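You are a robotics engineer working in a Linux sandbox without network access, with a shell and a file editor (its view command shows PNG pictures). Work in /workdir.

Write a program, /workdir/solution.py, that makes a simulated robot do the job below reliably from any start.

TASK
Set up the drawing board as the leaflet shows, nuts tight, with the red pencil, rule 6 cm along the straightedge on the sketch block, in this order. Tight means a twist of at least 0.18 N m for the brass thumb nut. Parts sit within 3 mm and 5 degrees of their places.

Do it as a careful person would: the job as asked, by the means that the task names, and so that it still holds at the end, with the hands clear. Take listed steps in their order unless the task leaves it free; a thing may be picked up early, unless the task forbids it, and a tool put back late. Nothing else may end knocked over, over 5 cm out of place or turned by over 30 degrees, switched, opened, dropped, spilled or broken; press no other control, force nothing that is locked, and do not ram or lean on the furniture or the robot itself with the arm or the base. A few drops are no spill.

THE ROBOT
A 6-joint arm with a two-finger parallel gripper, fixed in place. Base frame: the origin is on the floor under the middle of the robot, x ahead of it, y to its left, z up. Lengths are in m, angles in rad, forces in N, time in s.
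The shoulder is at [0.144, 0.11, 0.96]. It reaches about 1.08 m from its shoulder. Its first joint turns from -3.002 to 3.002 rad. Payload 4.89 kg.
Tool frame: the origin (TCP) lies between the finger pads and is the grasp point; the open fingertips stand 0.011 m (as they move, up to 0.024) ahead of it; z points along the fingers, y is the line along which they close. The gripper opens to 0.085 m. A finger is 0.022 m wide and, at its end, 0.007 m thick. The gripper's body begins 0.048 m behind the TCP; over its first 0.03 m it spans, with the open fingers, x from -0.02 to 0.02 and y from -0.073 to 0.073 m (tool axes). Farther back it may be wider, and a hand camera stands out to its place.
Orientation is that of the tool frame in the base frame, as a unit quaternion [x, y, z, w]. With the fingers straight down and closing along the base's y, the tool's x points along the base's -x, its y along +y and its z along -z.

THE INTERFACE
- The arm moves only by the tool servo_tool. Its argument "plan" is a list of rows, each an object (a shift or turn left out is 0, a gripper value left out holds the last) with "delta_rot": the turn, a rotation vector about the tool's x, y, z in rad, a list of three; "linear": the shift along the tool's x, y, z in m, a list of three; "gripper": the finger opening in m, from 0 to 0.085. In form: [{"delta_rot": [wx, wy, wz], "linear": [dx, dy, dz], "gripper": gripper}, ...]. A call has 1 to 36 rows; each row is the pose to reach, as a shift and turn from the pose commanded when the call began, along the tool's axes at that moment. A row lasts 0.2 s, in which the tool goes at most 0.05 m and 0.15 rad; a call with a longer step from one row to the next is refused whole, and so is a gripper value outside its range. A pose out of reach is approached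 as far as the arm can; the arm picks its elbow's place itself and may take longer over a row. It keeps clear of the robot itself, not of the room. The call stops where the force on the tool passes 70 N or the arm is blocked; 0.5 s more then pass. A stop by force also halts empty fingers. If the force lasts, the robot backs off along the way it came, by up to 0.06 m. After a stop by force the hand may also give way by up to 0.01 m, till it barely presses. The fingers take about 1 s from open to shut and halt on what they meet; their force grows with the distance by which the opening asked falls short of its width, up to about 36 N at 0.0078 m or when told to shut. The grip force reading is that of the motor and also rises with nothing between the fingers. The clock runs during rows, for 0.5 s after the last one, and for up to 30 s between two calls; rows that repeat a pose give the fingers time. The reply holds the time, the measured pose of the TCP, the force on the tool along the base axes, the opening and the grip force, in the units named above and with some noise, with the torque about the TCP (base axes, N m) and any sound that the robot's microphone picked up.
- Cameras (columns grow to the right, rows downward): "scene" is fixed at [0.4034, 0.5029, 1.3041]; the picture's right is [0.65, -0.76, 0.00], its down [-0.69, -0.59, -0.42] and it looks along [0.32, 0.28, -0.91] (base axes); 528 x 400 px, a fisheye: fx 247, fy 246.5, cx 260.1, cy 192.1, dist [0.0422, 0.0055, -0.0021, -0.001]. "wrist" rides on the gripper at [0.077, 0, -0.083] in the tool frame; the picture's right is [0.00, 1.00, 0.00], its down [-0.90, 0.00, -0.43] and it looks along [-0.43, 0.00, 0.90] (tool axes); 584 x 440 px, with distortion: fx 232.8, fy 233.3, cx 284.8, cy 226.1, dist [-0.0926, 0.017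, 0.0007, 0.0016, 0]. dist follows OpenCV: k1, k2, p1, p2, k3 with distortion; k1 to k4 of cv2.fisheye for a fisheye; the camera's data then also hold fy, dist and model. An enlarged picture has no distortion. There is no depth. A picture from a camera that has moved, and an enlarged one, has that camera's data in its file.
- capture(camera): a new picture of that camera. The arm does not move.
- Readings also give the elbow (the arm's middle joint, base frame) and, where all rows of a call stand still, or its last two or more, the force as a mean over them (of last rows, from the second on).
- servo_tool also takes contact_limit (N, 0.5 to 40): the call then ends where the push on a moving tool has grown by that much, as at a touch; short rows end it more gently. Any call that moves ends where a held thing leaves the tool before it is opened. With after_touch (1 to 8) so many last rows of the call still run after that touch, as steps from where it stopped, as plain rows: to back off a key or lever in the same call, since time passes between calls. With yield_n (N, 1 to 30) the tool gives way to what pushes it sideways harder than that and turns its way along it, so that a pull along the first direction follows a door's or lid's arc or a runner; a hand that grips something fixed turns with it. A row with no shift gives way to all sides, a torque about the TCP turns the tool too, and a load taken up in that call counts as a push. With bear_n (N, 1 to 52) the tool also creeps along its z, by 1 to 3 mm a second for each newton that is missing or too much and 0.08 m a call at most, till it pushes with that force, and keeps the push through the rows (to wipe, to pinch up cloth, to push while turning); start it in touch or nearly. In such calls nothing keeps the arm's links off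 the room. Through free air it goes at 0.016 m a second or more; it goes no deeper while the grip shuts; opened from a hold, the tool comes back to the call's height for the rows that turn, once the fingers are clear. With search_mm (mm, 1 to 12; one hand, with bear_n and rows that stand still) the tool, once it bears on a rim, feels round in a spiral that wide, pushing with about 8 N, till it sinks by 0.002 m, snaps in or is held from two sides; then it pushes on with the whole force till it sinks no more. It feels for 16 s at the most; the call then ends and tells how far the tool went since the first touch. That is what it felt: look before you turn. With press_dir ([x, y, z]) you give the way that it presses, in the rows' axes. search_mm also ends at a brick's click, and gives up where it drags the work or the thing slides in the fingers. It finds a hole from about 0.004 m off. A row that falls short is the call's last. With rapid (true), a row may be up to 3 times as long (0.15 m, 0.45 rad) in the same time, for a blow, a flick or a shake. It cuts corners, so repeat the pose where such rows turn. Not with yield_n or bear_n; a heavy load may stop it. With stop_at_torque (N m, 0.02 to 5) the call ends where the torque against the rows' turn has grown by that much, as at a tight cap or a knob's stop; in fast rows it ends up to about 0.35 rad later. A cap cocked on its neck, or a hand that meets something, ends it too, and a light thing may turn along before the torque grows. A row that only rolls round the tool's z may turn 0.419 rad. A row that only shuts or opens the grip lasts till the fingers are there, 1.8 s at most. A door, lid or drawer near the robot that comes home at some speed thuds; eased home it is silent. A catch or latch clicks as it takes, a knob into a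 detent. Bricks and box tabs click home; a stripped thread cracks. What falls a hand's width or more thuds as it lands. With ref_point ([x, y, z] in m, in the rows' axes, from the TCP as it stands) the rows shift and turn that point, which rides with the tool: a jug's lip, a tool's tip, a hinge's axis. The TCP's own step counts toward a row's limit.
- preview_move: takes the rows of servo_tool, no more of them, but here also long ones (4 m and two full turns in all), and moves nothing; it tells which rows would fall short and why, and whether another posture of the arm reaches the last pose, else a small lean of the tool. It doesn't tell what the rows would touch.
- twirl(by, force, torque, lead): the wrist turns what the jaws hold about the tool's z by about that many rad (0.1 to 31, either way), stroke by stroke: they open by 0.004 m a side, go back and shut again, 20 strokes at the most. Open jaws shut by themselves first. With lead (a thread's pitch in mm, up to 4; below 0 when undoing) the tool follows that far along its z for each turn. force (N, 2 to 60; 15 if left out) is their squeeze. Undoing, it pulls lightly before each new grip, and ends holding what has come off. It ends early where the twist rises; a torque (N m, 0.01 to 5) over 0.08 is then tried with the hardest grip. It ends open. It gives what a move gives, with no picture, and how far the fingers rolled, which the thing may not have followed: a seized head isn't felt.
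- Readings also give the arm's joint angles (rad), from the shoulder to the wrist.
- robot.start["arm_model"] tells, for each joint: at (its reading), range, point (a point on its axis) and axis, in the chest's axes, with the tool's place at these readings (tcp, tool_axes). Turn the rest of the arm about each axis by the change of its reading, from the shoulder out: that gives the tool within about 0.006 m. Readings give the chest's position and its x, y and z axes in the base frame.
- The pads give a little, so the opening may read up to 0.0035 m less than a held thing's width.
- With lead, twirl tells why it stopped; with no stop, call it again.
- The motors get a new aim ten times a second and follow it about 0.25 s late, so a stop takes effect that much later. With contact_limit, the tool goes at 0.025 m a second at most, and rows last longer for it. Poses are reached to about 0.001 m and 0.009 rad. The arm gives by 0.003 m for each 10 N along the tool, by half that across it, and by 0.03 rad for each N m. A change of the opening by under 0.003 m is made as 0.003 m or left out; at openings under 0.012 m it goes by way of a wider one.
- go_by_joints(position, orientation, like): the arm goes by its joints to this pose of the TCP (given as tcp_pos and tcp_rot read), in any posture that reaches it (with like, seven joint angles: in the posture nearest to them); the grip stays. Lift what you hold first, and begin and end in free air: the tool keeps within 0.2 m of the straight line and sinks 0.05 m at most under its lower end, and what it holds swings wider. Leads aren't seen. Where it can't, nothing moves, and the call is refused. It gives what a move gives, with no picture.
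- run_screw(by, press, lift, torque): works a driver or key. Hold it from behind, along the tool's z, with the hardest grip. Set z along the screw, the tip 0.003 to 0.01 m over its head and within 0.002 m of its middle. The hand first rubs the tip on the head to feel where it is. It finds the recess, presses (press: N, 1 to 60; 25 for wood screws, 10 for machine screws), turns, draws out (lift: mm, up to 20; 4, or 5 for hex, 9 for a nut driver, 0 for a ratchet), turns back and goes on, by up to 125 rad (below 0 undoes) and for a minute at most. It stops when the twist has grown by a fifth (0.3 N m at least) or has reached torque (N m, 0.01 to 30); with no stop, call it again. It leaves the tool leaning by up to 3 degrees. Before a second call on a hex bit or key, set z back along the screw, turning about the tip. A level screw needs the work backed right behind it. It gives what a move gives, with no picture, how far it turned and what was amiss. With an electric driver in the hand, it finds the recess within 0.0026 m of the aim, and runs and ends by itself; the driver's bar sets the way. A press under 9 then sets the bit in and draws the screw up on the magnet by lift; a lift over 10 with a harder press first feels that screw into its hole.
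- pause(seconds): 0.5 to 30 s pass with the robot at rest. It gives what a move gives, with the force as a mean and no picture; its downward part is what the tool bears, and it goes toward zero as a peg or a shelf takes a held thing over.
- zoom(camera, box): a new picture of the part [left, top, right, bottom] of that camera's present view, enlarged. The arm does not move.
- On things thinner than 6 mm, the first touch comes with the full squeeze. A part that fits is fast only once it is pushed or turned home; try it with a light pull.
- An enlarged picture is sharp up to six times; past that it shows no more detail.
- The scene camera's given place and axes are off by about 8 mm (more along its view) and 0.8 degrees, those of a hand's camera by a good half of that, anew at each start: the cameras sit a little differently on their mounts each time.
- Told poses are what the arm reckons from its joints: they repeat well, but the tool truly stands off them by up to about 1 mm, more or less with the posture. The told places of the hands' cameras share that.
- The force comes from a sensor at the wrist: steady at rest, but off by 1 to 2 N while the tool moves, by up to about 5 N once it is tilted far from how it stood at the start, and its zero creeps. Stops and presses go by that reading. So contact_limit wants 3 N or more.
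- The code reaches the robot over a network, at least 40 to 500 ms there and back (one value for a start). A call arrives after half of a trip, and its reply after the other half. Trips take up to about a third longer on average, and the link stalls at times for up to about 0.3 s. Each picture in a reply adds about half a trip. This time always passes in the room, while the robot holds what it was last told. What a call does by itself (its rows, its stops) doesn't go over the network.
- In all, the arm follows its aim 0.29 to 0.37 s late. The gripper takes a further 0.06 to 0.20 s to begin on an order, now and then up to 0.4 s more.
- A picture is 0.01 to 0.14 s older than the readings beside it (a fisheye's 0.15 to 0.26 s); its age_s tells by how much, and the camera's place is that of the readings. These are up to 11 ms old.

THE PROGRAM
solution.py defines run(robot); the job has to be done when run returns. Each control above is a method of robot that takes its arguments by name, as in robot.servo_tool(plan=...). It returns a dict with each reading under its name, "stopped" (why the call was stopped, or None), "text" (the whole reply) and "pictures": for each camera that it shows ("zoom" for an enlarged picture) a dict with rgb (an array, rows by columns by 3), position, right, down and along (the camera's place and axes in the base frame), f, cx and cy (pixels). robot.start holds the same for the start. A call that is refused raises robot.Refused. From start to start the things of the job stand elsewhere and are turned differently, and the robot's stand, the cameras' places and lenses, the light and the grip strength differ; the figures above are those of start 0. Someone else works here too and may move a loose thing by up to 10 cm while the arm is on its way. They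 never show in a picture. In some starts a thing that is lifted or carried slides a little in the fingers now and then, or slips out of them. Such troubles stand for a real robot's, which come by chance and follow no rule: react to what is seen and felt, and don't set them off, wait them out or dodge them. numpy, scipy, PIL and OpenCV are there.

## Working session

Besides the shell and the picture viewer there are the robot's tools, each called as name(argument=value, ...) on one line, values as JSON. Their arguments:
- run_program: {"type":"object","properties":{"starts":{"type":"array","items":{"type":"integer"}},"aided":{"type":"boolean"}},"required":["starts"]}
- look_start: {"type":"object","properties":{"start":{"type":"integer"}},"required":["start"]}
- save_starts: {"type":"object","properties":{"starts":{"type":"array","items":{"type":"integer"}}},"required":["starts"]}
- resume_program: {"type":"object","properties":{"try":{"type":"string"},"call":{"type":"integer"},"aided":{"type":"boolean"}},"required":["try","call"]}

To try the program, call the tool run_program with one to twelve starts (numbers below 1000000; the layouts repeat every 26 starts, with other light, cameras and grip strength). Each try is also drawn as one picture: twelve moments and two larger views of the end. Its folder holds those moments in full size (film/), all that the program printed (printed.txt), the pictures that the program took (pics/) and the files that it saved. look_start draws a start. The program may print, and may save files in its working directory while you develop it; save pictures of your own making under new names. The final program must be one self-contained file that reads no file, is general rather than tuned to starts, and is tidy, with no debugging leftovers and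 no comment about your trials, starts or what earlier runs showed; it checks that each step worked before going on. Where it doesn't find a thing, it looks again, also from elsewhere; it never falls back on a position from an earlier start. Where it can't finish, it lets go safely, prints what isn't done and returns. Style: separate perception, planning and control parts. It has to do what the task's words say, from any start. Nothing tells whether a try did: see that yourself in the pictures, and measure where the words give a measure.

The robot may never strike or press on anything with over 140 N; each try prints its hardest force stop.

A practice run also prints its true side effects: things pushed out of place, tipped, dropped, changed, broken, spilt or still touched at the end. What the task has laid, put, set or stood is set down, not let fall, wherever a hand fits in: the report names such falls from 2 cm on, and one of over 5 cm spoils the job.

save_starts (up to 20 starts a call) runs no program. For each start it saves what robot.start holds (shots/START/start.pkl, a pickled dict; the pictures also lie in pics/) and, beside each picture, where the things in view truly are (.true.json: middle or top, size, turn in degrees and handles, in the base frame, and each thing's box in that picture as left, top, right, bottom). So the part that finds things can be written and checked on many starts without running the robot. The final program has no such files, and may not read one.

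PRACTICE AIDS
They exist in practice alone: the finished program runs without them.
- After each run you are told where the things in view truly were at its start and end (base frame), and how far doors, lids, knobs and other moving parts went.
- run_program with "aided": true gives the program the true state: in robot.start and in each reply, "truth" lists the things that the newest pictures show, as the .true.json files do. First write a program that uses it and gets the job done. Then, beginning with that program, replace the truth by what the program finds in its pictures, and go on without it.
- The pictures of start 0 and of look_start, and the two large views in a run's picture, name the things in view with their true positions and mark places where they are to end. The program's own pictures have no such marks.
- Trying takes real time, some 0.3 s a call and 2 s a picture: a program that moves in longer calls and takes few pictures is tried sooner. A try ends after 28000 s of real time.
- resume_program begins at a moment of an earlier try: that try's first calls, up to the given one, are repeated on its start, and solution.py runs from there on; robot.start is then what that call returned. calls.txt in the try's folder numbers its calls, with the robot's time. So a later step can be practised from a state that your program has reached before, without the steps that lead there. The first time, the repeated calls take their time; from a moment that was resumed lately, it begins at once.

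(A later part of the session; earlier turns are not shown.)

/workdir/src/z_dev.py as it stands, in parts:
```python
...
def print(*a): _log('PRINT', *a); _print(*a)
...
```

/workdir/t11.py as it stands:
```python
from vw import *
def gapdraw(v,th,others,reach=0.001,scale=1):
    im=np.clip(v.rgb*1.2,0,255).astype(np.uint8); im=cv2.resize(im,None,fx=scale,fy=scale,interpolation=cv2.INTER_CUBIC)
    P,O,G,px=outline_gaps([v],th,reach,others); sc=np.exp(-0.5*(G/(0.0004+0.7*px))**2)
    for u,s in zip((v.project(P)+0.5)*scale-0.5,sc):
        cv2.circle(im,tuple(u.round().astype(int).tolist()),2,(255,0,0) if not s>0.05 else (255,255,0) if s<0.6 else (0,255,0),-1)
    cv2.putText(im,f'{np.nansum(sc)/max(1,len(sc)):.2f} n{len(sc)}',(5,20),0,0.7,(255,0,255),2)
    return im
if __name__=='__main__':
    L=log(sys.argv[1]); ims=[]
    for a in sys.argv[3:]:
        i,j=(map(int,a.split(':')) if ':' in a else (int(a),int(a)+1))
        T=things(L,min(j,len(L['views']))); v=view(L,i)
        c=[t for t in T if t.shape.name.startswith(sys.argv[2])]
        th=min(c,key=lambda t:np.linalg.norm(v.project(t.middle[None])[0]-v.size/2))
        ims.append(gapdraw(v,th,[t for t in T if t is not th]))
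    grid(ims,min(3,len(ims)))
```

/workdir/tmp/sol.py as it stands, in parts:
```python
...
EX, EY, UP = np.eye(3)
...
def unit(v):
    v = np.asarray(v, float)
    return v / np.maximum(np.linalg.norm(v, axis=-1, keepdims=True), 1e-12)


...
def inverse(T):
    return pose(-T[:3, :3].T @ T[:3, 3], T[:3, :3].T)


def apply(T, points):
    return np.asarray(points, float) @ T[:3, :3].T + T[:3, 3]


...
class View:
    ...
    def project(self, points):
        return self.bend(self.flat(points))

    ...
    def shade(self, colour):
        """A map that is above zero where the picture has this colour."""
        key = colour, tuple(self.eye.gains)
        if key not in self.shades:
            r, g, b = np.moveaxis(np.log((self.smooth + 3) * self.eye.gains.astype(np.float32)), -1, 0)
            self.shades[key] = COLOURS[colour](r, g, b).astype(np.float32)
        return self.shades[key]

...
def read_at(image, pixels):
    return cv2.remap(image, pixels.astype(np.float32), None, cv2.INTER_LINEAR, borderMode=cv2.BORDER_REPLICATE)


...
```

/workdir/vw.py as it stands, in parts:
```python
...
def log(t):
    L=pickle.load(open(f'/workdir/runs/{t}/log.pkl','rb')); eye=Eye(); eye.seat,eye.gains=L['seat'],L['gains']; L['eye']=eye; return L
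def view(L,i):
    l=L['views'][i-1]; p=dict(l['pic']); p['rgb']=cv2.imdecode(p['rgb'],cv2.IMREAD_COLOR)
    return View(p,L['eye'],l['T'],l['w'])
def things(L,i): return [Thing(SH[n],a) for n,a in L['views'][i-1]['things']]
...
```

View /workdir/tmp/v.png

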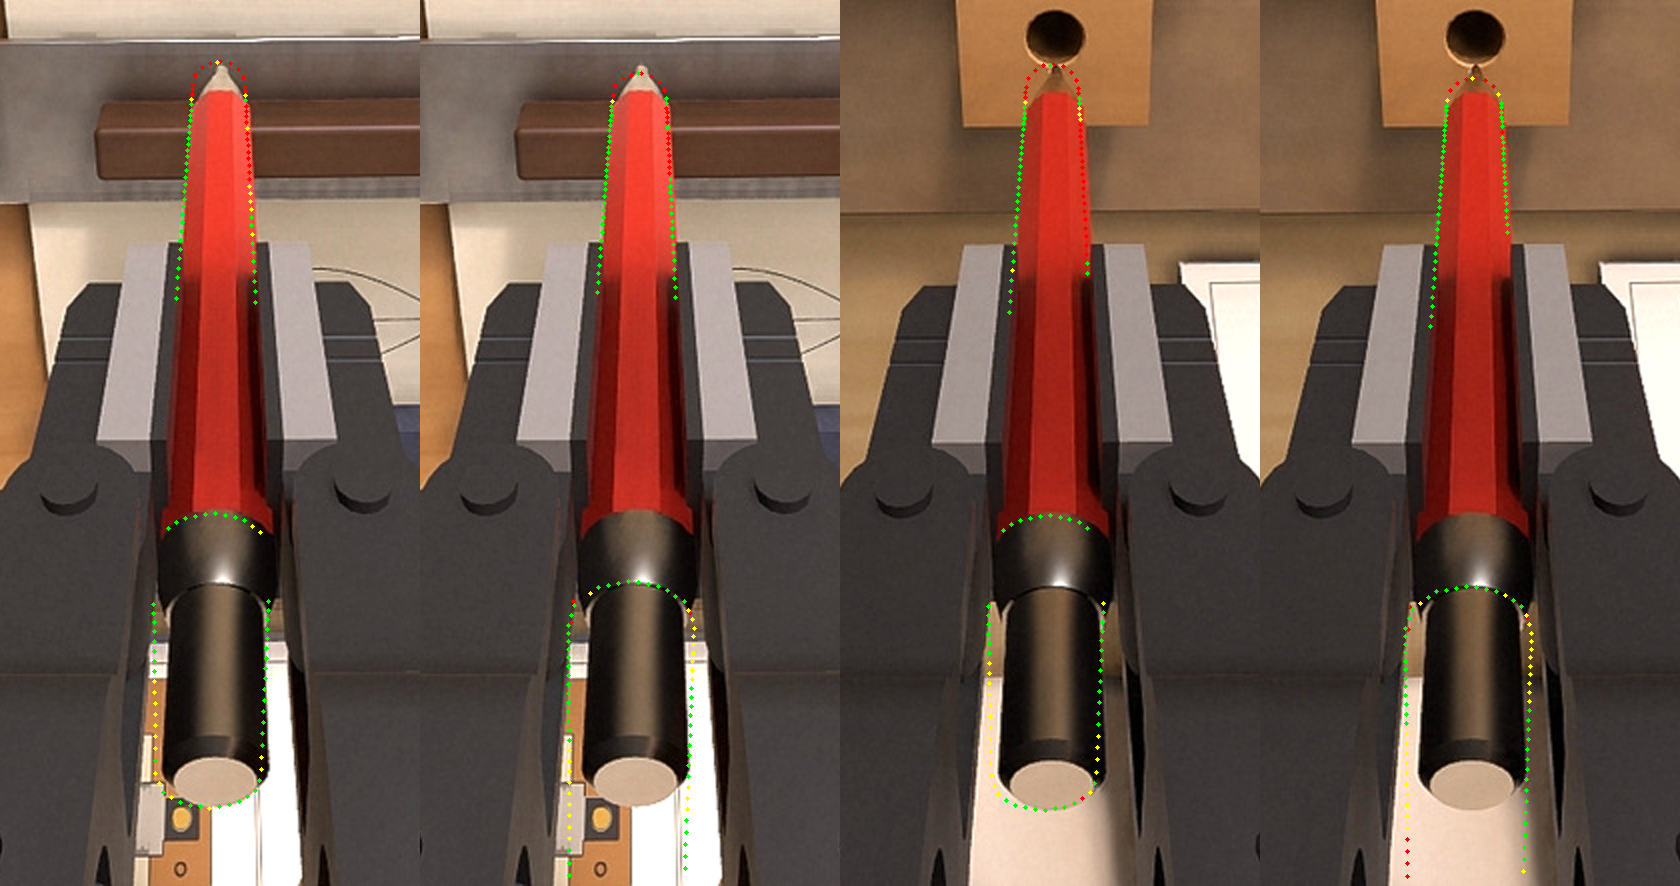

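```bash
cd /workdir; cat > t13.py <<'E'
from t11 import *
L=log('014_start0'); v=view(L,127); th=things(L,127)[-1]
red=v.shade('red')
toward=unit((inverse(th.at)@v.pose)[:3,3]*(1,1,0))
for r in (0.005,):
    zs=np.arange(0,0.145,0.0005); P=apply(th.at,toward*r+np.outer(zs,UP)); s=read_at(red,v.project(P)[None])[0]
    print(r,zs[s>0].min(),zs[s>0].max())
E
python3 t13.py; grep -n "PLATE_HALF" src/*.py; cat t7.py | head -60
```

```text
0.005 0.026000000000000002 0.124
src/b_kit.py:118:PLATE_HALF_WIDTH, PIN_LENGTH, HOLDER_HEIGHT, HOLDER_BOTTOM = 0.022, 0.0245, 0.055, (0.1, 0, 0.004)
src/b_kit.py:136:    Piece(box(plus_minus(PLATE_HALF_WIDTH), plus_minus(0.09), (0, 0.003)), 'grey'),
src/f_job.py:360:        edge = level_pose(np.r_[ruler.at[:2, 3], self.scene.board[2, 3] + PAPER_HEIGHT], yaw) @ pose((-PLATE_HALF_WIDTH, 0, 0))
from off import *
NAMES={'kit board':'ruling kit board','sketch block':'sketch block','straightedge':'steel straightedge','red pencil':'red pencil','thumb nut':'brass thumb nut','peg':'brass peg'}
def centre(th):
    if th.shape is BLOCK: return apply(th.at,[-0.073,0,0.008])
    if th.shape is KIT: return apply(th.at,[0.02,0.25,0.023])
    return apply(th.at,[0,0,{NUT:0.0075,PEG:0.0225,PENCIL:0.0725,STRAIGHTEDGE:0.01}[th.shape]])
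if __name__=='__main__':
  for s in map(int,sys.argv[1:]):
    L=load(s); eye,B=setup(L); W=[V(l,eye) for l in L if l['tag'] in('parts','blk','over')]+[V(L[i],eye) for i in (1,7)]
    Z=[V(l,eye) for l in L if l['tag']=='partz']
    T=[t for l in L for t in l['truth']]
    sc=Scene(B); t0=time.time(); sc.update(W,[KIT,BLOCK,STRAIGHTEDGE,PENCIL,NUT]); t1=time.time(); sc.update(W,[KIT,BLOCK,STRAIGHTEDGE,PENCIL,NUT])
    out=f'{s} t {t1-t0:.0f} {time.time()-t1:.0f} n={len(sc.things)-1} '
    for th in sc.things[1:]:
        extra=''
        if th.shape in (NUT,PEG):
            th2,sh=identify(showing(Z,th.middle),[th.shape],th.middle,EX,sc.without(th),0.8); th.at=th2.at; extra=f' s{sh:.2f}'
        t=min((t for t in T if t['name']==NAMES[th.shape.name]),key=lambda t:np.linalg.norm(np.array(t['centre'])-centre(th)))
        e=np.array(t['centre'])-centre(th)-(np.array([round(B[0,3]/0.05+.1)*0.05-0.005,round((B[1,3]-.04)/0.05)*0.05+.04,0.759])-B[:3,3])
        out+=f"| {th.shape.name[-4:]} {np.abs(e[:2]).max()*1000:.1f} {e[2]*1000:.1f} {np.degrees(lean(th.at)):.0f}/{t['tilt']}{extra} "
    print(out); pickle.dump((B,[(t.shape.name,t.at) for t in sc.things]),open(f'tmp/scene{s}.pkl','wb'))
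```

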